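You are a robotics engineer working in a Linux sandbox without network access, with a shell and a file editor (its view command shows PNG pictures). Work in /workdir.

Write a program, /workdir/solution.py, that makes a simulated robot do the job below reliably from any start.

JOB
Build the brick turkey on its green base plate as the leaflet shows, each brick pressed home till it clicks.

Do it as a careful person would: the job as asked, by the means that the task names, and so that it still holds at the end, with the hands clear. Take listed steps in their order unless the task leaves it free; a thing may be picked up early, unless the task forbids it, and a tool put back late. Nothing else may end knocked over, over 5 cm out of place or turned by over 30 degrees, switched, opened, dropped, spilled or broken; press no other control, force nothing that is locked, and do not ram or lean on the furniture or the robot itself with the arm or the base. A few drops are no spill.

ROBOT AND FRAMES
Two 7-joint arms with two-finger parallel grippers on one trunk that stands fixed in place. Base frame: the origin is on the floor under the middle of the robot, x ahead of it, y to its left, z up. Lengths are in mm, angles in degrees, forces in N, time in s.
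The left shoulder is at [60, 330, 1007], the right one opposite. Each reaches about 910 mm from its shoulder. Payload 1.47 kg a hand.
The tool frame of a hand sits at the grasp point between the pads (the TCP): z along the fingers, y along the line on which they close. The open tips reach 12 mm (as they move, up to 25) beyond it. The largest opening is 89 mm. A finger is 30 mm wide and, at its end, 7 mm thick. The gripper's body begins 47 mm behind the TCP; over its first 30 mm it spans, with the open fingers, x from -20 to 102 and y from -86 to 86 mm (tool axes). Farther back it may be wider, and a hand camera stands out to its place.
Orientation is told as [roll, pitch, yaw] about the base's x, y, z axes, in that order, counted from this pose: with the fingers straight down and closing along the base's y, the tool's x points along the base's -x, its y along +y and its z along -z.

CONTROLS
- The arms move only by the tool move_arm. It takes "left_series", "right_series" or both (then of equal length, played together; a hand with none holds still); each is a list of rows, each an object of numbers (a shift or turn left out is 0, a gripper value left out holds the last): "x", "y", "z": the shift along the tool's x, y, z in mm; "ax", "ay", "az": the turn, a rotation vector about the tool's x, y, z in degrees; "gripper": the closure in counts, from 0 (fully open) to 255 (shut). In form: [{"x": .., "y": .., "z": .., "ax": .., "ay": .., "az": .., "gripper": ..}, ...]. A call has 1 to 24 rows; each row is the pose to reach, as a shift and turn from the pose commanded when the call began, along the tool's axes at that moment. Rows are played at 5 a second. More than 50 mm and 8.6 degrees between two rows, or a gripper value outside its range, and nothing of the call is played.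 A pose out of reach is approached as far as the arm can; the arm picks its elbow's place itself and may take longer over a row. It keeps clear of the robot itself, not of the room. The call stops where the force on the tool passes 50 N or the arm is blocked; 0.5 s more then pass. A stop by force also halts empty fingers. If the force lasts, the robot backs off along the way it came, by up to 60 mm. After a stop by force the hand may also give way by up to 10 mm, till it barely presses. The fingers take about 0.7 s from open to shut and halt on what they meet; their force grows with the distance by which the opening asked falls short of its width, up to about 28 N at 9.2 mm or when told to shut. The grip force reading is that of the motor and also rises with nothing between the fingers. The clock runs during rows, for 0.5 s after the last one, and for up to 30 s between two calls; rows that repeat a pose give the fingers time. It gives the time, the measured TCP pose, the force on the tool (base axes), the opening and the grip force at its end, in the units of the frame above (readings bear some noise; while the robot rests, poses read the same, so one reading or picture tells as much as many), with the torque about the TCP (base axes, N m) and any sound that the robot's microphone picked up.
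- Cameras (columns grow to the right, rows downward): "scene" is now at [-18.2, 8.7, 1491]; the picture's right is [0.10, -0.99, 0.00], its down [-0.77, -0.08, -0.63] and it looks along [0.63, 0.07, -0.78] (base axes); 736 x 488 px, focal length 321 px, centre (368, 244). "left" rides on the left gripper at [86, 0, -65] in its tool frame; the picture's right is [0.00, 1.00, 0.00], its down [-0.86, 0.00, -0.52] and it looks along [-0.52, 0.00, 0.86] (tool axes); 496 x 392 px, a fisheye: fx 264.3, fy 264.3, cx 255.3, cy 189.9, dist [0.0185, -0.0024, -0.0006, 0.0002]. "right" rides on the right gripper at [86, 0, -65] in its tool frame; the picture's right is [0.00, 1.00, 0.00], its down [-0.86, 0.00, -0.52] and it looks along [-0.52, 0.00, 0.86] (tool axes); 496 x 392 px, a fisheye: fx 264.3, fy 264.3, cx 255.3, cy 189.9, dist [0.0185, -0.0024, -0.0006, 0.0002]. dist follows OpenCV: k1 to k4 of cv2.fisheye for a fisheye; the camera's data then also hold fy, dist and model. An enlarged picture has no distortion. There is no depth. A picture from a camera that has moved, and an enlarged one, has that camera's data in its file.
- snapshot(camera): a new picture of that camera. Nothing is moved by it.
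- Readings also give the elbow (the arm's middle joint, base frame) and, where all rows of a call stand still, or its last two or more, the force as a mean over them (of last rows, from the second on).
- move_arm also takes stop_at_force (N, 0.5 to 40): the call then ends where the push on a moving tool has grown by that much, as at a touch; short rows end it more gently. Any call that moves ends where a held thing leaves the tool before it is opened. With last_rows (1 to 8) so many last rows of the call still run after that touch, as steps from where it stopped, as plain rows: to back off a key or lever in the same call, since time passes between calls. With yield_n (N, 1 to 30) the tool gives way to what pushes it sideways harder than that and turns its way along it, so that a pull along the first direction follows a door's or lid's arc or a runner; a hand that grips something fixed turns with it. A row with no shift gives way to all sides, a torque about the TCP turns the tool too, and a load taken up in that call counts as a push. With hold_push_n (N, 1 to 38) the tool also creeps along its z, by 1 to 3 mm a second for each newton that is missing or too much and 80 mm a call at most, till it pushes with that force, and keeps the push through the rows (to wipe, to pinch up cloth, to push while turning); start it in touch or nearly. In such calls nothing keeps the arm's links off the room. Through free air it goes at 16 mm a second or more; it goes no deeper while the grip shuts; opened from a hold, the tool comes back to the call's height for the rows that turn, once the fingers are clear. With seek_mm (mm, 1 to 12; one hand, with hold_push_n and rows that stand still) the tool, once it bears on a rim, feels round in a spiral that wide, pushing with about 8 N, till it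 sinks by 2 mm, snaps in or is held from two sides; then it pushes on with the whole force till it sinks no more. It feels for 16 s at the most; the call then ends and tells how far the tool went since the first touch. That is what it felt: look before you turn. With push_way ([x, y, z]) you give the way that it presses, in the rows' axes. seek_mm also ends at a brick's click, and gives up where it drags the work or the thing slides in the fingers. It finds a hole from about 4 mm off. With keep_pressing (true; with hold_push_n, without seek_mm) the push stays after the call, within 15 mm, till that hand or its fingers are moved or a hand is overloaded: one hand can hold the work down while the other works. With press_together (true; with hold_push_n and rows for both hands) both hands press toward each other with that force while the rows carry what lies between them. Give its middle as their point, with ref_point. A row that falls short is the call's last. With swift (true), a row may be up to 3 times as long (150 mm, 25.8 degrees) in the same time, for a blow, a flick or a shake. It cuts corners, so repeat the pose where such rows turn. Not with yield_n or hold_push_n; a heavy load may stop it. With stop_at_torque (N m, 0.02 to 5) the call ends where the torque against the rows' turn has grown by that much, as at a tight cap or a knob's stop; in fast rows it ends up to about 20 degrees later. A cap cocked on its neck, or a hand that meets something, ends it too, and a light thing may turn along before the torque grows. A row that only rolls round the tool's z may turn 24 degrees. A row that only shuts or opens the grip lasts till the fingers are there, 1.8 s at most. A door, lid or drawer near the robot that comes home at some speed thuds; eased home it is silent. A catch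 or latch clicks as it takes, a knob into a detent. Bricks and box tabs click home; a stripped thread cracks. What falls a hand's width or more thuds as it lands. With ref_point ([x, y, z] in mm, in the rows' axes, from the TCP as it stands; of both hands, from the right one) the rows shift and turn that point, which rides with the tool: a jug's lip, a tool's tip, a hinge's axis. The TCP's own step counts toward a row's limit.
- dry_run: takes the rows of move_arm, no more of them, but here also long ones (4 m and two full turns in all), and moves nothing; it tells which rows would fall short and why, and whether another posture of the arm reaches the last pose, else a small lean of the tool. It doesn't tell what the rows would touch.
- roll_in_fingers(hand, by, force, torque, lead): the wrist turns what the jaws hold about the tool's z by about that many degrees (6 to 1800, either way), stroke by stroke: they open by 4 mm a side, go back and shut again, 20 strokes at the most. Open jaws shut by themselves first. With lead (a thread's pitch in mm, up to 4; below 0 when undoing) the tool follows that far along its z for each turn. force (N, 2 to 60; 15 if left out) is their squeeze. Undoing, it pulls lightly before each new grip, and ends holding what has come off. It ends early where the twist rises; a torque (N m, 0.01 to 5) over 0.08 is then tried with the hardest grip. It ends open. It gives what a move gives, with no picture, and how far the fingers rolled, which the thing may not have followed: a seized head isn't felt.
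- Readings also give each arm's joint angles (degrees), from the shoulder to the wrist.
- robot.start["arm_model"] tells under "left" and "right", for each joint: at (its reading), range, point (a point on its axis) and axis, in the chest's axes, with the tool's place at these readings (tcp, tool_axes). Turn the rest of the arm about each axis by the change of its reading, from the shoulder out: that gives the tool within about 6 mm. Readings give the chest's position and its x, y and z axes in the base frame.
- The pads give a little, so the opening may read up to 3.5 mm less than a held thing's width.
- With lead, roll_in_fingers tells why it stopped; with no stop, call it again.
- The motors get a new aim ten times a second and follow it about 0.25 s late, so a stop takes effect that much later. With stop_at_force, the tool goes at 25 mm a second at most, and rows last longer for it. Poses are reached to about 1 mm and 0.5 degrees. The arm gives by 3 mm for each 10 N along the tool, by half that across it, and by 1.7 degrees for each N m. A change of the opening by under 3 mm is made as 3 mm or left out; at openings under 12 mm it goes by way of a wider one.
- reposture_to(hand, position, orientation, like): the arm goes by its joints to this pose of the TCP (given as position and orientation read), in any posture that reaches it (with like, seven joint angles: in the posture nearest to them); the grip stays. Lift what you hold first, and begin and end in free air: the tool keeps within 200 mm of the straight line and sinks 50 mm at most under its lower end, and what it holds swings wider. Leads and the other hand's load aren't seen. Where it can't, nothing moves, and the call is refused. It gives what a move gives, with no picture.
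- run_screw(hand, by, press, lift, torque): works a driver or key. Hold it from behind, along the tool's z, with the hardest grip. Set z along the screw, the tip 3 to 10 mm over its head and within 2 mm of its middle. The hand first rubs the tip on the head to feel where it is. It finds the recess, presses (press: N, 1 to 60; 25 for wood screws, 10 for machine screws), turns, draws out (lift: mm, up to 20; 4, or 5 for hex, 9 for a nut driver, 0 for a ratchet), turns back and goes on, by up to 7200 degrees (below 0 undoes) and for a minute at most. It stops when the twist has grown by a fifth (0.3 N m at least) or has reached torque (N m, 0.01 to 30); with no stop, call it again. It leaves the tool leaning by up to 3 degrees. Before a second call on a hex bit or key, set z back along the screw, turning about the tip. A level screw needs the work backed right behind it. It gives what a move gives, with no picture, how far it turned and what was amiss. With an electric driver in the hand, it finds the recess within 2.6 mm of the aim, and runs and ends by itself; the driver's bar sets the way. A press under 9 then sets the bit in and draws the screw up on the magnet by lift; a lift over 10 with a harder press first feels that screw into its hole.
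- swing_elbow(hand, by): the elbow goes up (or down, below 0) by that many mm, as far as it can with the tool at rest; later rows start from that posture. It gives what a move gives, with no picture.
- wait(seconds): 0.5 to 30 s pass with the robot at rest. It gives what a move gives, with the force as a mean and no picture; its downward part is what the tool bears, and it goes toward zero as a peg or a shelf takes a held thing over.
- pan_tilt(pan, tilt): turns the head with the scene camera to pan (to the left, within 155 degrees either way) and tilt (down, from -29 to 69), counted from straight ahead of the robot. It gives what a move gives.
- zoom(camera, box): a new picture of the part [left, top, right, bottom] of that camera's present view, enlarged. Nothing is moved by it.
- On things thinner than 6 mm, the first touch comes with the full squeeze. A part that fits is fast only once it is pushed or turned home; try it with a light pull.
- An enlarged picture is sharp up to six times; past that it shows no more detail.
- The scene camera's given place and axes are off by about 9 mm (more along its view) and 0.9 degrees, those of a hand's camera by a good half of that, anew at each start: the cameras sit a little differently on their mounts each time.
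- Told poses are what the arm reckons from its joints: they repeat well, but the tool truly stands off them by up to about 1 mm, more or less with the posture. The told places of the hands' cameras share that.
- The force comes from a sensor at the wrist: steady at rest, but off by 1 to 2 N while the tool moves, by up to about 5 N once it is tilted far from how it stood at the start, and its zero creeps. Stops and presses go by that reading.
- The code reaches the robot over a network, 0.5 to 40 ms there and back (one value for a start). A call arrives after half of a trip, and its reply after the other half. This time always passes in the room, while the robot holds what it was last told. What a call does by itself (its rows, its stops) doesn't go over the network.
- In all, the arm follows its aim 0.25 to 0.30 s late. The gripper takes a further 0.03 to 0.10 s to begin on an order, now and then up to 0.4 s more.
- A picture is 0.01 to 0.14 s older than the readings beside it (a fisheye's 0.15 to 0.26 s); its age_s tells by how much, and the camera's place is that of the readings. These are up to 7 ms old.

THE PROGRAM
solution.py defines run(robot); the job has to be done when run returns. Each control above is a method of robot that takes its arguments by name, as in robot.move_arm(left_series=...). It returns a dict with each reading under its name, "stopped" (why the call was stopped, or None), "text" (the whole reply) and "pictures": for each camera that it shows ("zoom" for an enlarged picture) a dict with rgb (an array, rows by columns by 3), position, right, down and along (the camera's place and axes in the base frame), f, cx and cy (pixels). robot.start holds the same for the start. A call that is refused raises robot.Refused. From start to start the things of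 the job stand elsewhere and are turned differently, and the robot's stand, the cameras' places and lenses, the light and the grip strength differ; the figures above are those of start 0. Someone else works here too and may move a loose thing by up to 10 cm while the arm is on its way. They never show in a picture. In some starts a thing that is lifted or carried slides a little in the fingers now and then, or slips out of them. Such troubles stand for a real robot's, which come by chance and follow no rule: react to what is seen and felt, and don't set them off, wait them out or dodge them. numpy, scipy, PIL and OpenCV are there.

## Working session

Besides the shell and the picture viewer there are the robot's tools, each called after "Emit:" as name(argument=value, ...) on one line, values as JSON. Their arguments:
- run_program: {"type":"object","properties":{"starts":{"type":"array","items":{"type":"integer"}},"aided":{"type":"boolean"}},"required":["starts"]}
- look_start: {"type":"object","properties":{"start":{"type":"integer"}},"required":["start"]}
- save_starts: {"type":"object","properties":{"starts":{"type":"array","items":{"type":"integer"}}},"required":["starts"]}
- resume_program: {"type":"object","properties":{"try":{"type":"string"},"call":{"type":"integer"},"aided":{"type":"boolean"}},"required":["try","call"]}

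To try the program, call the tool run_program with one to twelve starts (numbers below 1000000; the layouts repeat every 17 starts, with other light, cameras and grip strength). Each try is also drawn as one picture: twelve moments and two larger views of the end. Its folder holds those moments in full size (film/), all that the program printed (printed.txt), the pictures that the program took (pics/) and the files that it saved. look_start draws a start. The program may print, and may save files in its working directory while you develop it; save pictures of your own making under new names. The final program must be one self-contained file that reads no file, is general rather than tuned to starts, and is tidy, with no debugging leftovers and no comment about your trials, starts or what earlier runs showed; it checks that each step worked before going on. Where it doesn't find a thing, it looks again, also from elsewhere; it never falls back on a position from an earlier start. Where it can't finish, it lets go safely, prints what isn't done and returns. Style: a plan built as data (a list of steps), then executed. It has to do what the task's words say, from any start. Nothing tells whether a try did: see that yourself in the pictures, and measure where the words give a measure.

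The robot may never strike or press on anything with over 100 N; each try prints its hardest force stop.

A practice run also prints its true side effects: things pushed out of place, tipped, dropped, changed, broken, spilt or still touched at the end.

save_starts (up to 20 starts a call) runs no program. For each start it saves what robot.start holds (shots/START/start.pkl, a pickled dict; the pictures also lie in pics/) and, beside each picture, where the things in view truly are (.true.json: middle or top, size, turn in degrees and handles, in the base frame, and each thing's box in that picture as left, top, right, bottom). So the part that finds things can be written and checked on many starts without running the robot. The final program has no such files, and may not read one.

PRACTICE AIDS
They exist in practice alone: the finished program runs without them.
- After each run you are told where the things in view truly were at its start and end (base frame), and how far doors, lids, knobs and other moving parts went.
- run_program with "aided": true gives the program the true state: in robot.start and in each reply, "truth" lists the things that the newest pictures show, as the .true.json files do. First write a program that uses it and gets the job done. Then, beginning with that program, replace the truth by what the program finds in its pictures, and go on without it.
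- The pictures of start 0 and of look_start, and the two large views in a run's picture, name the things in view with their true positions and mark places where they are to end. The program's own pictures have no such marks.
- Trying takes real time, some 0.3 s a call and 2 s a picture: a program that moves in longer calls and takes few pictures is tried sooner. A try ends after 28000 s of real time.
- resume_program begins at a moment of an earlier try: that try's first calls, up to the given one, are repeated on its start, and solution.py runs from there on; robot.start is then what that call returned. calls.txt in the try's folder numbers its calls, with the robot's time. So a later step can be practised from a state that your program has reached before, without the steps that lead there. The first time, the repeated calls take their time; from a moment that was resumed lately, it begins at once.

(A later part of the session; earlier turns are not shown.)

View /workdir/pics/a.png

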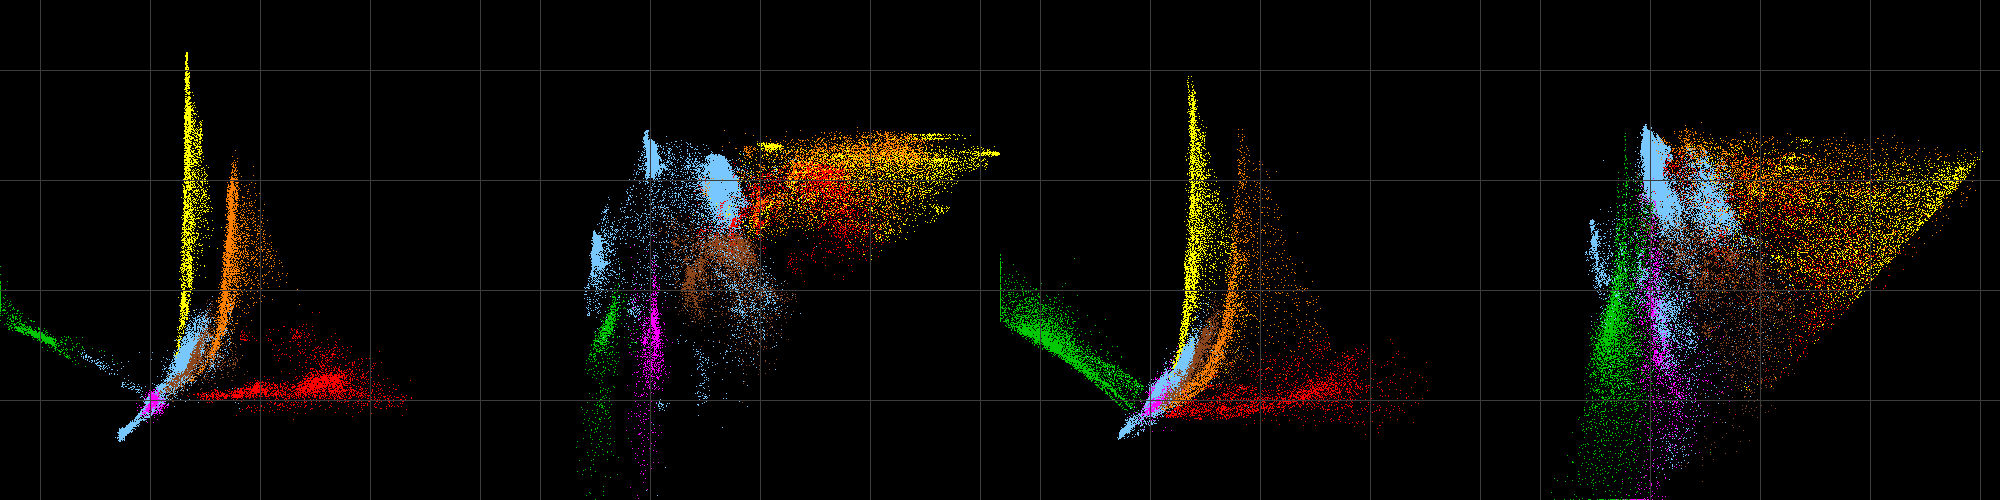

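```bash
cd /workdir; ls; cat src/*.py
```

```text
dev
layouts.txt
pics
runs
shots
solution.py
src
start0
"""Builds the brick turkey of the leaflet on its green base plate.

Lengths are in mm, angles in degrees, forces in N, and poses are 4 x 4 matrices in the base frame.
"""
from dataclasses import dataclass, field
from itertools import product

import cv2
import numpy as np
from numpy.linalg import inv, norm
from scipy.optimize import least_squares
from scipy.spatial import ConvexHull
from scipy.spatial.distance import cdist
from scipy.spatial.transform import Rotation

PITCH, PLAY = 16.0, 0.1
BRICK_H, PLATE_H, SLOPE_LIP = 19.2, 6.4, 4.0
STUD_H, STUD_R, HOLE_R = 4.2, 4.7, 3.0
UP = np.array([0.0, 0.0, 1.0])


# ---------------------------------------------------------------- poses

def pose(position=(0, 0, 0), yaw=0.0, tilt=(0, 0, 0)):
    """A 4 x 4 pose: turned by yaw about z, then by the rotation vector tilt (degrees)."""
    matrix = np.eye(4)
    turn = Rotation.from_rotvec(tilt, degrees=True) * Rotation.from_euler("z", yaw, degrees=True)
    matrix[:3, :3] = turn.as_matrix()
    matrix[:3, 3] = position
    return matrix


def apply(frame, points):
    return np.asarray(points) @ frame[:3, :3].T + frame[:3, 3]


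def nudged(frame, change):
    """The frame shifted by change[:3] and turned about its origin by change[3:], in outer axes."""
    result = pose(tilt=change[3:]) @ frame
    result[:3, 3] = frame[:3, 3] + change[:3]
    return result


def raised(frame, height):
    return pose((0, 0, height)) @ frame


def difference(frame, reference):
    """The change that nudges reference into frame."""
    turn = Rotation.from_matrix(frame[:3, :3] @ reference[:3, :3].T).as_rotvec(degrees=True)
    return np.r_[frame[:3, 3] - reference[:3, 3], turn]


def yaw_of(frame):
    return np.degrees(np.arctan2(frame[1, 0], frame[0, 0]))


def tilt_of(frame):
    return np.degrees(np.arccos(np.clip(frame[2, 2], -1, 1)))


def wrapped(angle):
    return (angle + 180) % 360 - 180


def heading(angle):
    return np.array([np.cos(np.radians(angle)), np.sin(np.radians(angle))])


# ---------------------------------------------------------------- shapes

class Solid:
    """A convex body."""

    def __init__(self, corners):
        self.corners = np.array(corners, float)
        self.planes = np.unique(ConvexHull(self.corners).equations.round(6), axis=0)

    @classmethod
    def box(cls, xs, ys, zs):
        return cls(list(product(xs, ys, zs)))

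    def distance(self, points):
        """About how far the points lie outside; negative inside."""
        return (points @ self.planes[:, :3].T + self.planes[:, 3]).max(axis=1)

    def hides(self, points, eye):
        """Whether the sight lines from the points to the eye pass through the body."""
        start = points @ self.planes[:, :3].T + self.planes[:, 3] + 0.15
        rate = (eye - points) @ self.planes[:, :3].T
        crossing = -start / np.where(abs(rate) < 1e-9, 1e-9, rate)
        enter = np.where(rate < 0, crossing, 0).max(axis=1).clip(0)
        leave = np.where(rate >= 0, crossing, 1).min(axis=1)
        return enter < leave


class Kind:
    """A kind of brick. Its origin is the middle of its underside, x runs along its length,
    and a slope falls toward +x."""

    def __init__(self, name, colour, length, width, height, form="box"):
        self.name, self.colour, self.height, self.form = name, colour, height, form
        self.half = np.array([length, width]) * PITCH / 2 - PLAY
        self.radius = self.half[0] if form == "round" else float(np.hypot(*self.half))
        self.period = 360 if form == "slope" else 90 if length == width else 180
        cells = [(np.arange(n) - (n - 1) / 2) * PITCH for n in (length, width)]
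        self.studs = np.array([c for c in product(*cells) if form != "slope" or c[0] < 0])
        x, y = self.half
        if form == "round":
            outline = [(*(x * heading(a)), 0) for a in range(0, 360, 10)]
            depth = (0, 0, height)
        else:
            roof = [(x, SLOPE_LIP), (0, height)] if form == "slope" else [(x, height)]
            outline = [(a, -y, b) for a, b in [(-x, height), (-x, 0), (x, 0)] + roof]
            depth = (0, 2 * y, 0)
        outline, depth = np.array(outline, float), np.array(depth, float)
        self.body = Solid(np.r_[outline, outline + depth])
        edges = self._body_edges(outline, depth)
        self.on_stud = np.arange(len(edges) + len(rims := self._stud_rims())) >= len(edges)
        self.points, self.tangents, *self.faces = np.array(edges + rims).transpose(1, 0, 2)

    @staticmethod
    def _body_edges(outline, depth):
        """Points along the edges of a prism, each with its direction and its two faces' normals."""
        axis = depth / norm(depth)
        sides = np.roll(outline, -1, axis=0) - outline
        normals = np.cross(sides, axis) / norm(sides, axis=1)[:, None]
        normals *= np.sign(normals[0] @ (outline[0] - outline.mean(axis=0)))
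        edges = []
        for i, (corner, side, normal) in enumerate(zip(outline, sides, normals)):
            for start, line, other in ((corner, side, -axis), (corner + depth, side, axis),
                                       (corner, depth, normals[i - 1])):
                count = max(1, round(norm(line) / 2))
                edges += [(start + line * (k + 0.5) / count, line / norm(line), normal, other)
                          for k in range(count)]
        return edges

    def _stud_rims(self):
        rims = []
        for centre, (radius, facing, count) in product(self.studs, ((STUD_R, 1, 12), (HOLE_R, -1, 8))):
            for angle in np.arange(count) * 360 / count:
                out = np.r_[heading(angle), 0]
                rims.append((np.r_[centre, self.height + STUD_H] + radius * out,
                             np.cross(UP, out), UP, facing * out))
        return rims

    def facing(self, eye):
        """Which edge points show as an edge from this eye: creases that face it, and outlines."""
        a, b = (((eye - self.points) * normal).sum(axis=1) > 0 for normal in self.faces)
        crease = (self.faces[0] * self.faces[1]).sum(axis=1) < 0.9
        return np.where(crease, a | b, a ^ b)

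    def hides(self, points, eye):
        hidden = self.body.hides(points, eye)
        for level in (self.height + STUD_H, self.height + STUD_H / 2):
            share = (level - points[:, 2]) / (eye[2] - points[:, 2])
            through = points[:, :2] + share[:, None] * (eye[:2] - points[:, :2])
            near = cdist(through, self.studs).min(axis=1) < STUD_R + 0.3
            hidden |= near & (share > 1e-3) & (share < 1)
        return hidden


BASE = Kind("green base plate", "green", 8, 6, PLATE_H)
ORANGE_PLATE = Kind("orange 2x4 plate", "orange", 4, 2, PLATE_H)
ORANGE_4 = Kind("orange 2x4 brick", "orange", 4, 2, BRICK_H)
BROWN_4 = Kind("brown 2x4 brick", "brown", 4, 2, BRICK_H)
BROWN_2 = Kind("brown 2x2 brick", "brown", 2, 2, BRICK_H)
RED_3 = Kind("red 2x3 brick", "red", 3, 2, BRICK_H)
RED_2 = Kind("red 2x2 brick", "red", 2, 2, BRICK_H)
YELLOW_4 = Kind("yellow 2x4 brick", "yellow", 4, 2, BRICK_H)
YELLOW_SLOPE = Kind("yellow sloped brick", "yellow", 2, 2, BRICK_H, "slope")
YELLOW_PLATE = Kind("yellow 2x3 plate", "yellow", 3, 2, PLATE_H)
BLACK_ROUND = Kind("black round brick", "black", 2, 2, BRICK_H, "round")


# ---------------------------------------------------------------- pictures

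class View:
    """A picture with its camera. The camera's frame has x to the right, y down and z ahead."""

    def __init__(self, picture, correction=np.eye(4)):
        self.told = np.eye(4)
        axes = np.c_[picture["right"], picture["down"], picture["along"]]
        self.told[:3, :3] = Rotation.from_matrix(axes).as_matrix()
        self.told[:3, 3] = picture["position"]
        self.frame = self.told @ correction
        self.focal = picture["f"]
        self.centre = np.array([picture["cx"], picture["cy"]]) - 0.5
        self.rgb = picture["rgb"].astype(np.float32)
        self.size = np.array(self.rgb.shape[1::-1])
        smooth = cv2.GaussianBlur(self.rgb, (0, 0), 0.7)
        self.slopes = [cv2.Sobel(smooth, cv2.CV_32F, *d, scale=1 / 8) for d in ((1, 0), (0, 1))]
        self.level = cv2.GaussianBlur(norm(self.rgb, axis=2), (0, 0), 4) + 25

    @property
    def eye(self):
        return self.frame[:3, 3]

    def project(self, points, frame=None):
        local = apply(inv(self.frame if frame is None else frame), points)
        return self.centre + self.focal * local[..., :2] / np.maximum(local[..., 2:], 1)

    def contains(self, pixels, margin=3):
        return ((pixels > margin) & (pixels < self.size - 1 - margin)).all(axis=-1)

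    def scale(self, point):
        """Pixels to the mm at this point."""
        return self.focal / max(1, (point - self.eye) @ self.frame[:3, 2])

    def edges_across(self, pixels, normals, reach):
        """The edges that lines through the pixels cross: their offsets and their strengths (0..1)."""
        steps = np.arange(-np.ceil(reach) - 1, np.ceil(reach) + 2)
        line = (pixels[:, None] + steps[:, None] * normals[:, None]).astype(np.float32)
        dx, dy = (cv2.remap(slope, line, None, cv2.INTER_LINEAR) for slope in self.slopes)
        nx, ny = normals.T[:, :, None, None]
        across, along = norm(dx * nx + dy * ny, axis=2), norm(dx * ny - dy * nx, axis=2)
        before, here, after = across[:, :-2], across[:, 1:-1], across[:, 2:]
        peak = (here > before) & (here >= after)
        offsets = steps[1:-1] + peak * 0.5 * (after - before) / np.maximum(2 * here - before - after, 1e-6)
        level = cv2.remap(self.level, pixels[:, None].astype(np.float32), None, cv2.INTER_LINEAR,
                          borderMode=cv2.BORDER_REPLICATE)
        contrast = (peak * (here - 1.5 * along[:, 1:-1]).clip(0) / level) ** 2
        return offsets, contrast / (contrast + EDGE_CONTRAST ** 2)


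EDGE_CONTRAST = 0.025


class Outline:
    """The edges that a view should show of a rigid group of parts, each a (kind, pose in the group)."""

    def __init__(self, view, parts, frame, blinds=()):
        """blinds are (shape, pose in the base frame) of other things that may be in the way."""
        self.view = view
        columns = []
        for index, (kind, place) in enumerate(parts):
            shown = kind.facing(apply(inv(frame @ place), view.eye))
            columns.append((apply(place, kind.points[shown]), kind.tangents[shown] @ place[:3, :3].T,
                            kind.on_stud[shown], np.full(shown.sum(), index)))
        columns = [np.concatenate(column) for column in zip(*columns)]
        points = apply(frame, columns[0])
        hidden = np.zeros(len(points), bool)
        for shape, place in [(kind, frame @ place) for kind, place in parts] + list(blinds):
            back = inv(place)
            hidden |= shape.hides(apply(back, points), apply(back, view.eye))
        inside = view.contains(view.project(points))
        self.in_view = inside[~hidden].mean() if not hidden.all() else 0.0
        self.points, self.tangents, self.on_stud, self.part = (c[inside & ~hidden] for c in columns)

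    def match(self, frame, blur, which=slice(None)):
        """For each point: its pixel and normal, the offset of the picture's edge, and a weight."""
        points = self.points[which]
        pixels = self.view.project(apply(frame, points))
        ahead = self.view.project(apply(frame, points + 0.1 * self.tangents[which])) - pixels
        normals = ahead[:, ::-1] * [1, -1] / np.maximum(norm(ahead, axis=1), 1e-9)[:, None]
        offsets, strengths = self.view.edges_across(pixels, normals, 2.5 * blur)
        chances = strengths * np.exp(-0.5 * (offsets / blur) ** 2)
        total = chances.sum(axis=1)
        return pixels, normals, (chances * offsets).sum(axis=1) / (total + 1e-9), total / (total + 0.25)

    def fit(self, frame, prior, spread, blurs):
        """Draws the pose onto the picture's edges, from coarse to fine (blurs, in mm), while it
        is held to the prior with the given spread in each of its six coordinates."""
        scale = self.view.scale(frame[:3, 3])
        stiffness = np.diag(1 / np.square(spread))
        for blur in blurs:
            which = ~self.on_stud if blur > 1.3 else np.ones(len(self.points), bool)
            if which.sum() < 8:
                continue
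            blur = max(blur * scale, 0.7)
            for _ in range(3):
                pixels, normals, offsets, weights = self.match(frame, blur, which)
                moved = (self.view.project(apply(nudged(frame, 0.01 * d), self.points[which]))
                         for d in np.eye(6))
                rates = np.array([((m - pixels) * normals).sum(axis=1) / 0.01 for m in moved]).T
                weighted = rates.T * weights / blur ** 2
                pull = weighted @ offsets + stiffness @ difference(prior, frame)
                frame = nudged(frame, np.linalg.solve(weighted @ rates + stiffness, pull))
        return frame

    def support(self, frame, which=slice(None)):
        """The share of the edges that the picture bears out."""
        if len(self.points[which]) < 8:
            return 0.0
        blur = max(0.3 * self.view.scale(frame[:3, 3]), 0.7)
        return float(self.match(frame, blur, which)[3].mean() / 0.8)
```

```bash
cd /workdir; cat dev/base.py dev/collect.py dev/lib.py dev/t_cal.py dev/mont.py
```

```text
import numpy as np, cv2, pickle
from scipy.spatial.transform import Rotation as Rot
R0=np.diag([-1.,1,-1])
def rot(rpy): return Rot.from_euler('xyz',rpy,degrees=True).as_matrix()@R0
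class Bot:
    def __init__(s,robot):
        s.r=robot; s.last=robot.start
    def pose(s,h): return np.array(s.last[h+'_position'],float),rot(s.last[h+'_orientation'])
    def rows(s,h,p,R,step=45,ang=8,grip=None):
        p0,Q=s.pose(h)
        d=Q.T@(np.array(p)-p0); w=np.degrees(Rot.from_matrix(Q.T@R).as_rotvec())
        n=int(max(1,np.ceil(np.linalg.norm(d)/step),np.ceil(np.linalg.norm(w)/ang)))
        out=[]
        for i in range(1,n+1):
            a=d*i/n;b=w*i/n
            r=dict(x=a[0],y=a[1],z=a[2],ax=b[0],ay=b[1],az=b[2]); r={k:float(v) for k,v in r.items()}
            if grip is not None: r['gripper']=grip
            out.append(r)
        return out
    def go(s,h,p,R,step=45,ang=8,grip=None,**kw):
        while True:
            rows=s.rows(h,p,R,step,ang,grip)
            s.last=s.r.move_arm(**{h+'_series':rows[:24]},**kw)
            if len(rows)<=24 or s.last['stopped']: return s.last
def project(pic,P):
    P=np.atleast_2d(P)-pic['position']
    x,y,z=P@pic['right'],P@pic['down'],P@pic['along']
    if pic.get('model')=='fisheye':
        r=np.hypot(x,y); th=np.arctan2(r,z); k=pic['dist']
        td=th*(1+k[0]*th**2+k[1]*th**4+k[2]*th**6+k[3]*th**8)
        return np.c_[pic['cx']+pic['f']*td*x/np.maximum(r,1e-9),pic['cy']+pic['fy']*td*y/np.maximum(r,1e-9)]
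    return np.c_[pic['cx']+pic['f']*x/z,pic['cy']+pic['f']*y/z]
def short(r,h):
    ex={k:v for k,v in r.items() if not k.startswith(('left','right','chest','head','stopped')) and k not in('text','truth','pictures','clock')}
    return f"t={r['clock']} p={r[h+'_position']} o={r[h+'_orientation']} F={r[h+'_ft_force']} M={r[h+'_moment']} w={r[h+'_width']} g={r[h+'_grasp_force']} stop={(r['stopped'] or '')[:90]} {ex or ''}"
import numpy as np, cv2, pickle
from scipy.spatial.transform import Rotation as Rot
R0=np.diag([-1.,1,-1])
def rot(rpy): return Rot.from_euler('xyz',rpy,degrees=True).as_matrix()@R0
def project(pic,P):
    P=np.atleast_2d(P)-pic['position']
    x,y,z=P@pic['right'],P@pic['down'],P@pic['along']
    if pic.get('model')=='fisheye':
        r=np.hypot(x,y); th=np.arctan2(r,z); k=pic['dist']
        td=th*(1+k[0]*th**2+k[1]*th**4+k[2]*th**6+k[3]*th**8)
        return np.c_[pic['cx']+pic['f']*td*x/np.maximum(r,1e-9),pic['cy']+pic['fy']*td*y/np.maximum(r,1e-9)]
    return np.c_[pic['cx']+pic['f']*x/z,pic['cy']+pic['f']*y/z]
def run(robot):
    S=dict(last=robot.start); log=[]
    rng=np.random.default_rng(int(robot.start['left_position'][0]*10))
    truth=robot.start['truth']
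    SH=dict(left=np.array([60,330.]),right=np.array([60,-330.]))
    def pose(h): return np.array(S['last'][h+'_position'],float),rot(S['last'][h+'_orientation'])
    def polar(h,p):
        d=np.array(p[:2])-SH[h]; return np.hypot(*d),np.degrees(np.arctan2(d[1],d[0]))
    def go(h,p,yaw):
        for k in range(4):
            p0,Q=pose(h); r0,a0=polar(h,p0); r1,a1=polar(h,p)
            q7=S['last'][h+'_joint angles'][6]; g=180+(q7 if h=='left' else -q7)
            t0=S['last'][h+'_orientation'][2]-a0; t0=g+(t0-g+180)%360-180
            t1=(yaw-a1)%360
            y0,y1=t0+a0,t1+a1
            n=int(max(1,np.ceil(abs(y1-y0)/8),np.ceil(np.linalg.norm([r1-r0,np.radians(a1-a0)*max(r0,r1),p[2]-p0[2]])/48)))
            rows=[]
            for s in np.arange(1,n+1)/n:
                r,a=r0+(r1-r0)*s,np.radians(a0+(a1-a0)*s)
                q=np.r_[SH[h]+r*np.array([np.cos(a),np.sin(a)]),p0[2]+(p[2]-p0[2])*s]
                d=Q.T@(q-p0); w=np.degrees(Rot.from_matrix(Q.T@rot([0,0,y0+(y1-y0)*s])).as_rotvec())
                rows.append(dict(zip(('x','y','z','ax','ay','az'),map(float,np.r_[d,w]))))
            S['last']=robot.move_arm(**{h+'_series':rows[:21]})
            if n<=21: break
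        e=np.linalg.norm(pose(h)[0]-p)
        if e>4 or S['last']['stopped']: print('short',h,np.round(p),round(t1),round(e,1),S['last']['stopped'],S['last'][h+'_joint angles'])
    def zoom_at(h,p,rad,tag):
        cam=dict(robot.start['pictures'][h])
        if h!='scene':
            pos,R=pose(h)
            cam['position']=pos+R@np.array([86,0,-65.]); cam['right']=R@np.array([0,1.,0]); cam['down']=R@np.array([-.856,0,-.517]); cam['along']=R@np.array([-.517,0,.856])
        u,v=project(cam,np.array(p,float))[0]; s=cam['f']*rad/np.linalg.norm(cam['position']-p)
        H,W=cam['rgb'].shape[:2]; sv=s*(H/W if h=='scene' else 1)
        r=robot.zoom(camera=h,box=[max(0,u-s),max(0,v-sv),min(W,u+s),min(H,v+sv)])
        log.append(dict(cam=h,tag=tag,aim=np.array(p),pic=r['pictures']['zoom'],read={k:v for k,v in S['last'].items() if k not in('pictures','text','truth','arm_model')},truth=r.get('truth')))
    go('left',[260,500,1000],120); go('right',[260,-500,1000],-120)
    r=robot.snapshot(camera='scene'); log.append(dict(cam='scene',tag='full',pic=r['pictures']['scene'],truth=r['truth']))
    truth=r['truth']
    base=[t for t in truth if 'green' in t['name']][0]; c=np.array(base['centre'])
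    for dy in (-300,30,360): zoom_at('scene',c+[-50,dy,0],260,'survey')
    for h in ('left','right'):
        rr,a=polar(h,c)
        for tw in ((70,180,290) if h=='left' else (290,180,70)):
            p=c+[0,0,105]; 
            if rr>690: p[:2]=SH[h]+(c[:2]-SH[h])*690/rr
            go(h,p,a+tw); zoom_at(h,c,85,'calib')
        mine=[t for t in truth if t is not base and (t['centre'][1]>0)==(h=='left')]
        mine.sort(key=lambda t:abs(t['centre'][1]))
        for t in mine:
            p=np.array(t['centre'])+np.r_[rng.normal(0,5,2),0]; rr,a=polar(h,p)
            cur=(S['last'][h+'_orientation'][2]-a)%360
            tw=min([(t['yaw']+k-a)%360 for k in (0,180)],key=lambda x:abs(x-cur)+1000*(not 30<x<330))
            q=np.r_[p[:2],838]
            if rr>700: q[:2]=SH[h]+(p[:2]-SH[h])*700/rr
            go(h,q,a+tw+rng.normal(0,3)); zoom_at(h,p,62,t)
        go(h,[260,500 if h=='left' else -500,1000],120 if h=='left' else -120)
    pickle.dump(log,open('log.pkl','wb'))
    print('clock',S['last']['clock'])
import glob,pickle,sys,os
exec(''.join(open(f).read() for f in sorted(glob.glob('/workdir/src/*.py'))))
sys.path.insert(0,'/workdir/dev')
from mont import mont
NAMES={'green base plate':BASE,'orange two-by-four building plate':ORANGE_PLATE,'orange two-by-four brick':ORANGE_4,'brown two-by-four brick':BROWN_4,'brown two-by-two brick':BROWN_2,'red two-by-three brick':RED_3,'red two-by-two brick':RED_2,'yellow two-by-four brick':YELLOW_4,'yellow two-by-two sloped brick':YELLOW_SLOPE,'yellow two-by-three building plate':YELLOW_PLATE,'black round brick':BLACK_ROUND}
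I4=np.eye(4); np.set_printoptions(suppress=True,linewidth=160)
def true_pose(t):
    k=NAMES[t['name']]; return k,pose(np.array(t['centre'])-[0,0,(k.height+STUD_H)/2] if t['tilt'] else [*t['centre'][:2],t['foot_top_z'][0]],t['yaw'])
def draw(view,items,z=2,img=None):
    im=cv2.resize(view.rgb[:,:,::-1].clip(0,255).astype(np.uint8),None,fx=z,fy=z,interpolation=cv2.INTER_CUBIC) if img is None else img
    for o,f in items:
        for p in view.project(apply(f,o.points)):
            cv2.circle(im,tuple(np.round(((p+.5)*z-.5)*16).astype(int)),12,(255,255,0),-1,cv2.LINE_AA,4)
    return im
def load(s): return pickle.load(open(glob.glob(f'/workdir/runs/01[12]_start{s}/log.pkl')[0],'rb'))
from lib import *
import time
def shift_search(v,kind,f,r=20):
    o=Outline(v,[(kind,I4)],f); best=None
    for dx,dy in product(np.arange(-r,r+1,2.),repeat=2):
        g=nudged(f,np.array([dx,dy,0,0,0,0])); s=o.match(g,1.0*v.scale(f[:3,3]),~o.on_stud)[3].mean()
        if best is None or s>best[0]: best=(s,g)
    return best[1]
FREE=[30,30,30,10,10,10]
def calibrate(views,fits,z=748):
    obs=[]
    for v,(o,f) in zip(views,fits):
        px,n,off,w=o.match(f,0.3*v.scale(f[:3,3])); obs.append((v,o.points,px+n*off[:,None],n,np.sqrt(w)))
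    f0=pose([*np.mean([f[:2,3] for o,f in fits],0),z],yaw_of(fits[0][1]))
    def res(x):
        C=nudged(I4,x[:6]); F=nudged(f0,np.r_[x[6:8],0,0,0,x[8]])
        return np.concatenate([((v.project(apply(F,P),v.told@C)-t)*n).sum(1)*w for v,P,t,n,w in obs]+[x[:6]/np.array([5,5,5,.5,.5,.5])*5])
    r=least_squares(res,np.zeros(9)); x=r.x
    return nudged(I4,x[:6]),nudged(f0,np.r_[x[6:8],0,0,0,x[8]]),x,np.sqrt(np.mean(r.fun**2))
if __name__=='__main__':
  ims=[];CAL={}
  for s in map(int,sys.argv[1:]):
    L=load(s); T=[t for t in L[0]['truth'] if 'green' in t['name']][0]
    for h in ('left','right'):
        views=[View(l['pic']) for l in L if l['cam']==h and l['tag']=='calib']; fits=[]
        for v in views:
            k,f=true_pose(T); f=shift_search(v,k,f); t0=time.time()
            for bl in ([3,2,1.4],[1,.6,.4,.3]):
                o=Outline(v,[(k,I4)],f); f=o.fit(f,f,FREE,bl)
            fits.append((o,f)); ims.append(draw(v,[(o,f)]))
        C,F,x,rms=calibrate(views,fits); CAL[s,h]=C
        print(s,h,np.round(x[:6],2),'rms px',round(rms,2),'plate',np.round(F[:2,3],1),round(yaw_of(F),1),T['centre'],T['yaw'])
        for v,(o,f) in zip(views,fits):
            g=v.told@C@inv(v.told)@f
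            print('     ',np.round(difference(g,F),2),round(o.support(f,~o.on_stud),2),round(o.support(f,o.on_stud),2))
  pickle.dump(CAL,open('/workdir/dev/cal.pkl','wb'))
  mont(ims[:2],cols=2,size=992,out='/workdir/pics/a.png')
import sys,cv2,numpy as np,glob
def mont(fs,out='pics/a.png',cols=4,size=496):
    ims=[]
    for f in fs:
        i=cv2.imread(f) if isinstance(f,str) else f
        s=size/max(i.shape[:2]); i=cv2.resize(i,None,fx=s,fy=s,interpolation=cv2.INTER_AREA if s<1 else cv2.INTER_CUBIC)
        c=np.zeros((size,size,3),np.uint8); c[:i.shape[0],:i.shape[1]]=i[:size,:size]
        if isinstance(f,str): cv2.putText(c,f.split('/')[-1][:-4],(4,16),0,0.55,(255,255,0),1)
        ims.append(c)
    while len(ims)%cols and len(ims)>cols: ims.append(np.zeros_like(ims[0]))
    cv2.imwrite(out,np.vstack([np.hstack(ims[i:i+cols]) for i in range(0,len(ims),cols)]))
if __name__=='__main__':
    run=sys.argv[1]; d=glob.glob(f'runs/{int(run):03d}_*')[0]
    fs=[glob.glob(f'{d}/pics/{int(n):03d}_*.png')[0] for n in sys.argv[2:]]
    mont(fs)
```

```bash
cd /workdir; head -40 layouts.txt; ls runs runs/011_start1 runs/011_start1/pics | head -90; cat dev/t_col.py
```

```text
START 0 16 [470.6, 339.4, 1006.0] [373.5, -118.3, 1070.9] [5.9, 50.9] [-0.2, 0.1, 1007.0]
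    black round brick [573, 176, 760] [32, 32, 23] -92 0 [748.0, 771.0]
    brown two-by-four brick [479, 48, 760] [64, 32, 23] -170 0 [748.0, 771.0]
    brown two-by-four brick [547, -69, 760] [64, 32, 23] -49 0 [748.0, 771.0]
    brown two-by-four brick [654, -365, 760] [64, 32, 23] 112 0 [748.0, 771.0]
    brown two-by-two brick [623, 172, 760] [32, 32, 23] -18 0 [748.0, 771.0]
    green base plate [669, 33, 753] [128, 96, 11] -61 0 [748.0, 759.0]
    orange two-by-four brick [495, -211, 760] [64, 32, 23] -11 0 [748.0, 771.0]
    orange two-by-four brick [583, 275, 760] [64, 32, 23] 108 0 [748.0, 771.0]
    orange two-by-four building plate [463, 248, 753] [64, 32, 11] 171 0 [748.0, 759.0]
    red two-by-three brick [670, -214, 760] [48, 32, 23] 42 0 [748.0, 771.0]
    red two-by-three brick [702, 209, 760] [48, 32, 23] -106 0 [748.0, 771.0]
    red two-by-two brick [589, 468, 752] [32, 32, 23] -26 0 [740.0, 763.0]
    yellow two-by-four brick [480, 435, 758] [64, 32, 23] -30 12 [740.0, 776.0]
    yellow two-by-three building plate [720, 438, 751] [48, 32, 11] -59 11 [740.0, 762.0]
    yellow two-by-two sloped brick [458, -26, 760] [32, 32, 23] 26 0 [748.0, 771.0]
    yellow two-by-two sloped brick [743, 275, 760] [32, 32, 23] -7 0 [748.0, 771.0]
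START 1 16 [361.0, 290.0, 1094.3] [390.8, -26.1, 1092.3] [5.9, 49.1] [-0.1, -0.1, 1007.0]
    black round brick [641, 264, 760] [32, 32, 23] 42 0 [748.0, 771.0]
    brown two-by-four brick [498, 129, 759] [64, 32, 23] 137 12 [740.0, 777.0]
    brown two-by-four brick [615, -291, 757] [64, 32, 23] 117 9 [740.0, 775.0]
    brown two-by-four brick [625, -25, 760] [64, 32, 23] 93 0 [748.0, 771.0]
    brown two-by-two brick [691, 256, 760] [32, 32, 23] 90 0 [748.0, 771.0]
    green base plate [721, 75, 753] [128, 96, 11] 104 0 [748.0, 759.0]
    orange two-by-four brick [624, 362, 760] [64, 32, 23] 88 0 [748.0, 771.0]
    orange two-by-four brick [707, -108, 760] [64, 32, 23] 145 0 [748.0, 771.0]
    orange two-by-four building plate [559, 377, 753] [64, 32, 11] 89 0 [748.0, 759.0]
    red two-by-three brick [577, -131, 760] [48, 32, 23] 106 0 [748.0, 771.0]
    red two-by-three brick [710, 404, 760] [48, 32, 23] -168 0 [748.0, 771.0]
    red two-by-two brick [692, 575, 752] [32, 32, 23] -82 0 [740.0, 763.0]
    yellow two-by-four brick [748, 488, 760] [64, 32, 23] -3 0 [748.0, 771.0]
    yellow two-by-three building plate [539, 513, 753] [48, 32, 11] -136 0 [748.0, 759.0]
    yellow two-by-two sloped brick [494, 245, 756] [32, 32, 23] -1 20 [740.0, 773.0]
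    yellow two-by-two sloped brick [783, 308, 760] [32, 32, 23] -118 0 [748.0, 771.0]
START 2 16 [451.0, 286.2, 1004.5] [435.6, -156.1, 1026.7] [5.6, 52.4] [0.0, -0.2, 1007.0]
    black round brick [515, 95, 760] [32, 32, 23] 148 0 [748.0, 771.0]
    brown two-by-four brick [413, -189, 760] [64, 32, 23] 99 0 [748.0, 771.0]
    brown two-by-four brick [584, -145, 760] [64, 32, 23] 65 0 [748.0, 771.0]
    brown two-by-four brick [608, -395, 760] [64, 32, 23] 94 0 [748.0, 771.0]
    brown two-by-two brick [591, 106, 760] [32, 32, 23] 90 0 [748.0, 771.0]
runs:
002_start1
003_start0
004_start0
005_start0
006_start0
007_start0
008_start5
009_start5
010_start5
011_start1
011_start14
011_start15
011_start9

runs/011_start1:
calls.txt
film
film.png
log.pkl
pics
printed.txt
solution.py

runs/011_start1/pics:
000_left.json
000_left.png
000_right.json
000_right.png
000_scene.json
000_scene.png
004_scene.json
004_scene.png
005_zoom.json
005_zoom.png
006_zoom.json
006_zoom.png
007_zoom.json
007_zoom.png
009_zoom.json
009_zoom.png
012_zoom.json
012_zoom.png
014_zoom.json
014_zoom.png
017_zoom.json
017_zoom.png
019_zoom.json
019_zoom.png
021_zoom.json
021_zoom.png
024_zoom.json
024_zoom.png
026_zoom.json
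026_zoom.png
028_zoom.json
028_zoom.png
030_zoom.json
030_zoom.png
033_zoom.json
033_zoom.png
035_zoom.json
035_zoom.png
037_zoom.json
037_zoom.png
039_zoom.json
039_zoom.png
043_zoom.json
043_zoom.png
046_zoom.json
046_zoom.png
048_zoom.json
048_zoom.png
050_zoom.json
050_zoom.png
053_zoom.json
053_zoom.png
055_zoom.json
055_zoom.png
057_zoom.json
057_zoom.png
from lib import *
from t_cal import shift_search,FREE
COL=dict(green=(0,200,0),orange=(0,128,255),brown=(30,70,140),red=(0,0,255),yellow=(0,255,255),black=(255,0,255),bg=(255,200,120))
plots=[np.zeros((500,500,3),np.uint8) for _ in range(4)]
def put(px,white,c,k):
    x=np.log(px+4)-np.log(white+4); a=x[:,0]-x[:,1]; b=x[:,1]-x[:,2]; l=x[:,0]
    for im,(u,v) in ((plots[k],(150+a*110,400-b*110)),(plots[k+1],(150+(a+b)*100,150-l*110))):
        u=u.astype(int).clip(0,499);v=v.astype(int).clip(0,499); im[v,u]=c
rng=np.random.default_rng(0)
for s in (1,9,14,15):
    L=load(s); truth=L[0]['truth']; W={}
    for l in L:
        if l['tag'] in('survey','calib') and (l['cam'] not in W or l['tag']=='survey' and abs(l['aim'][1]-100)<100):
            px=l['pic']['rgb'].reshape(-1,3).astype(float); m=px.min(1); W[l['cam']]=np.median(px[m>np.percentile(m,60)],0)
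    print(s,W)
    for l in L[1:]:
        v=View(l['pic']); sm=cv2.GaussianBlur(v.rgb,(0,0),1.0); k0=0 if l['cam']=='scene' else 2
        m=v.rgb.min(2); w=W[l['cam']]
        bg=np.ones(v.size[::-1],np.uint8); todo=[]
        base=[t for t in truth if 'green' in t['name']][0]
        if l['cam']=='scene':
            if l is L[1]:
                v2=View(L[2]['pic']); k,f=true_pose(base); g=shift_search(v2,k,f,30); off=g[:3,3]-f[:3,3]; print(off)
        for t in truth:
            k,f=true_pose(t)
            if l['cam']=='scene': f[:3,3]+=off
            cv2.fillConvexPoly(bg,cv2.convexHull(v.project(apply(f,k.body.corners*[1.3,1.5,1.5])).clip(-3000,3000).astype(np.int32)),0)
            if not v.contains(v.project(apply(f,k.body.corners))).all() or t['tilt']: continue
            f=shift_search(v,k,f,10)
            for bl in ([3,2,1.4],[1,.6,.4,.3]):
                o=Outline(v,[(k,I4)],f); f=o.fit(f,f,[30,30,10,2,2,10],bl)
            if o.support(f)<.6: continue
            mk=np.zeros_like(bg); cv2.fillConvexPoly(mk,cv2.convexHull(v.project(apply(f,k.body.corners)).astype(np.int32)),1)
            px=sm[cv2.erode(mk,np.ones((5,5)))>0]; todo.append((px[rng.integers(0,len(px),250)],k.colour))
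        px=sm[cv2.erode(bg,np.ones((9,9)))>0]; put(px[rng.integers(0,len(px),2500 if k0==0 else 400)],w,COL['bg'],k0)
        for px,c in todo: put(px,w,COL[c],k0)
for im in plots:
    for i in range(-1,4):
        cv2.line(im,(150+110*i,0),(150+110*i,499),(60,60,60)); cv2.line(im,(0,400-110*i),(499,400-110*i),(60,60,60))
cv2.imwrite('/workdir/pics/a.png',np.hstack(plots))
```

View /workdir/start0/pics/000_scene.png

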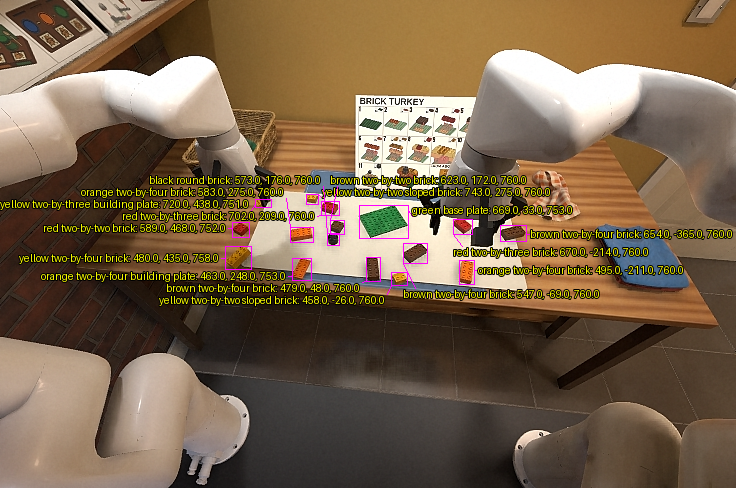

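```bash
cd /workdir; for r in 005_start0 006_start0 ; do echo == $r; cut -c1-170 runs/$r/printed.txt | head -70; done; python3 - <<'E'
import re,numpy as np
for l in open('layouts.txt'):
    if 'green' in l:
        c=eval(re.search(r'\[.*?\]',l).group()); print(c,l.split(']')[2].split()[0],round(np.hypot(c[0]-60,c[1]-330)),round(np.hypot(c[0]-60,c[1]+330)))
E
```

```text
== 005_start0
== 006_start0
right 0 690 every row is in reach ['stopped', 'text', 'every row is in reach', 'pictures']
right 0 710 every row is in reach ['stopped', 'text', 'every row is in reach', 'pictures']
right 0 720 every row is in reach ['stopped', 'text', 'every row is in reach', 'pictures']
right 0 730 right hand would fall short: row 1 (row 1: joint 7 at its end (1 is at the shoulder); short by 9.0 mm and 0.0 degrees; no clear posture reaches the last pose 
right 0 740 right hand would fall short: row 1 (row 1: joint 7 at its end (1 is at the shoulder); short by 25.0 mm and 0.0 degrees; no clear posture reaches the last pose
right 30 690 every row is in reach ['stopped', 'text', 'every row is in reach', 'pictures']
right 30 710 every row is in reach ['stopped', 'text', 'every row is in reach', 'pictures']
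right 30 720 every row is in reach ['stopped', 'text', 'every row is in reach', 'pictures']
right 30 730 right hand would fall short: row 1 (row 1: the arm is stretched; short by 10.0 mm and 0.0 degrees; no clear posture reaches the last pose from here; it does 
right 30 740 right hand would fall short: row 1 (row 1: the arm is stretched; short by 24.0 mm and 0.0 degrees; no clear posture reaches the last pose from here; it does 
left 0 690 every row is in reach ['stopped', 'text', 'every row is in reach', 'pictures']
left 0 710 every row is in reach ['stopped', 'text', 'every row is in reach', 'pictures']
left 0 720 every row is in reach ['stopped', 'text', 'every row is in reach', 'pictures']
left 0 730 left hand would fall short: row 1 (row 1: the arm is stretched; short by 8.0 mm and 0.0 degrees; no clear posture reaches the last pose from here; it does with
left 0 740 left hand would fall short: row 1 (row 1: the arm is stretched; short by 20.0 mm and 0.0 degrees; no clear posture reaches the last pose from here; it does wit
left -30 690 left hand would fall short: row 1 (row 1: joint 1 at its end (1 is at the shoulder); short by 16.0 mm and 0.0 degrees; another posture of the arm reaches the
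left -30 710 left hand would fall short: row 1 (row 1: the arm would meet the other arm; short by 12.0 mm and 0.0 degrees; another posture of the arm reaches the last pos
left -30 720 left hand would fall short: row 1 (row 1: the arm would meet the other arm; short by 24.0 mm and 0.0 degrees; another posture of the arm reaches the last pos
left -30 730 left hand would fall short: row 1 (row 1: the arm would meet the other arm; short by 33.0 mm and 0.0 degrees; no clear posture reaches the last pose from her
left -30 740 left hand would fall short: row 1 (row 1: the arm would meet the other arm; short by 43.0 mm and 0.0 degrees; no clear posture reaches the last pose from her
[669, 33, 753] -61 678 709
[721, 75, 753] 104 708 775
[634, -4, 753] 148 664 660
[599, -30, 753] -133 648 617
[629, -100, 753] 149 713 614
[516, -42, 753] -172 588 539
[457, -39, 753] -98 542 492
[564, -7, 753] -154 606 599
[667, 95, 753] -95 651 741
[601, 4, 753] -126 632 636
[555, -25, 753] 90 609 581
[624, 136, 753] 133 596 732
[687, -89, 753] -134 754 672
[659, -85, 753] 61 729 647
[585, 81, 753] -98 581 667
[729, 89, 753] -20 711 789
[636, 110, 753] -24 617 725
```

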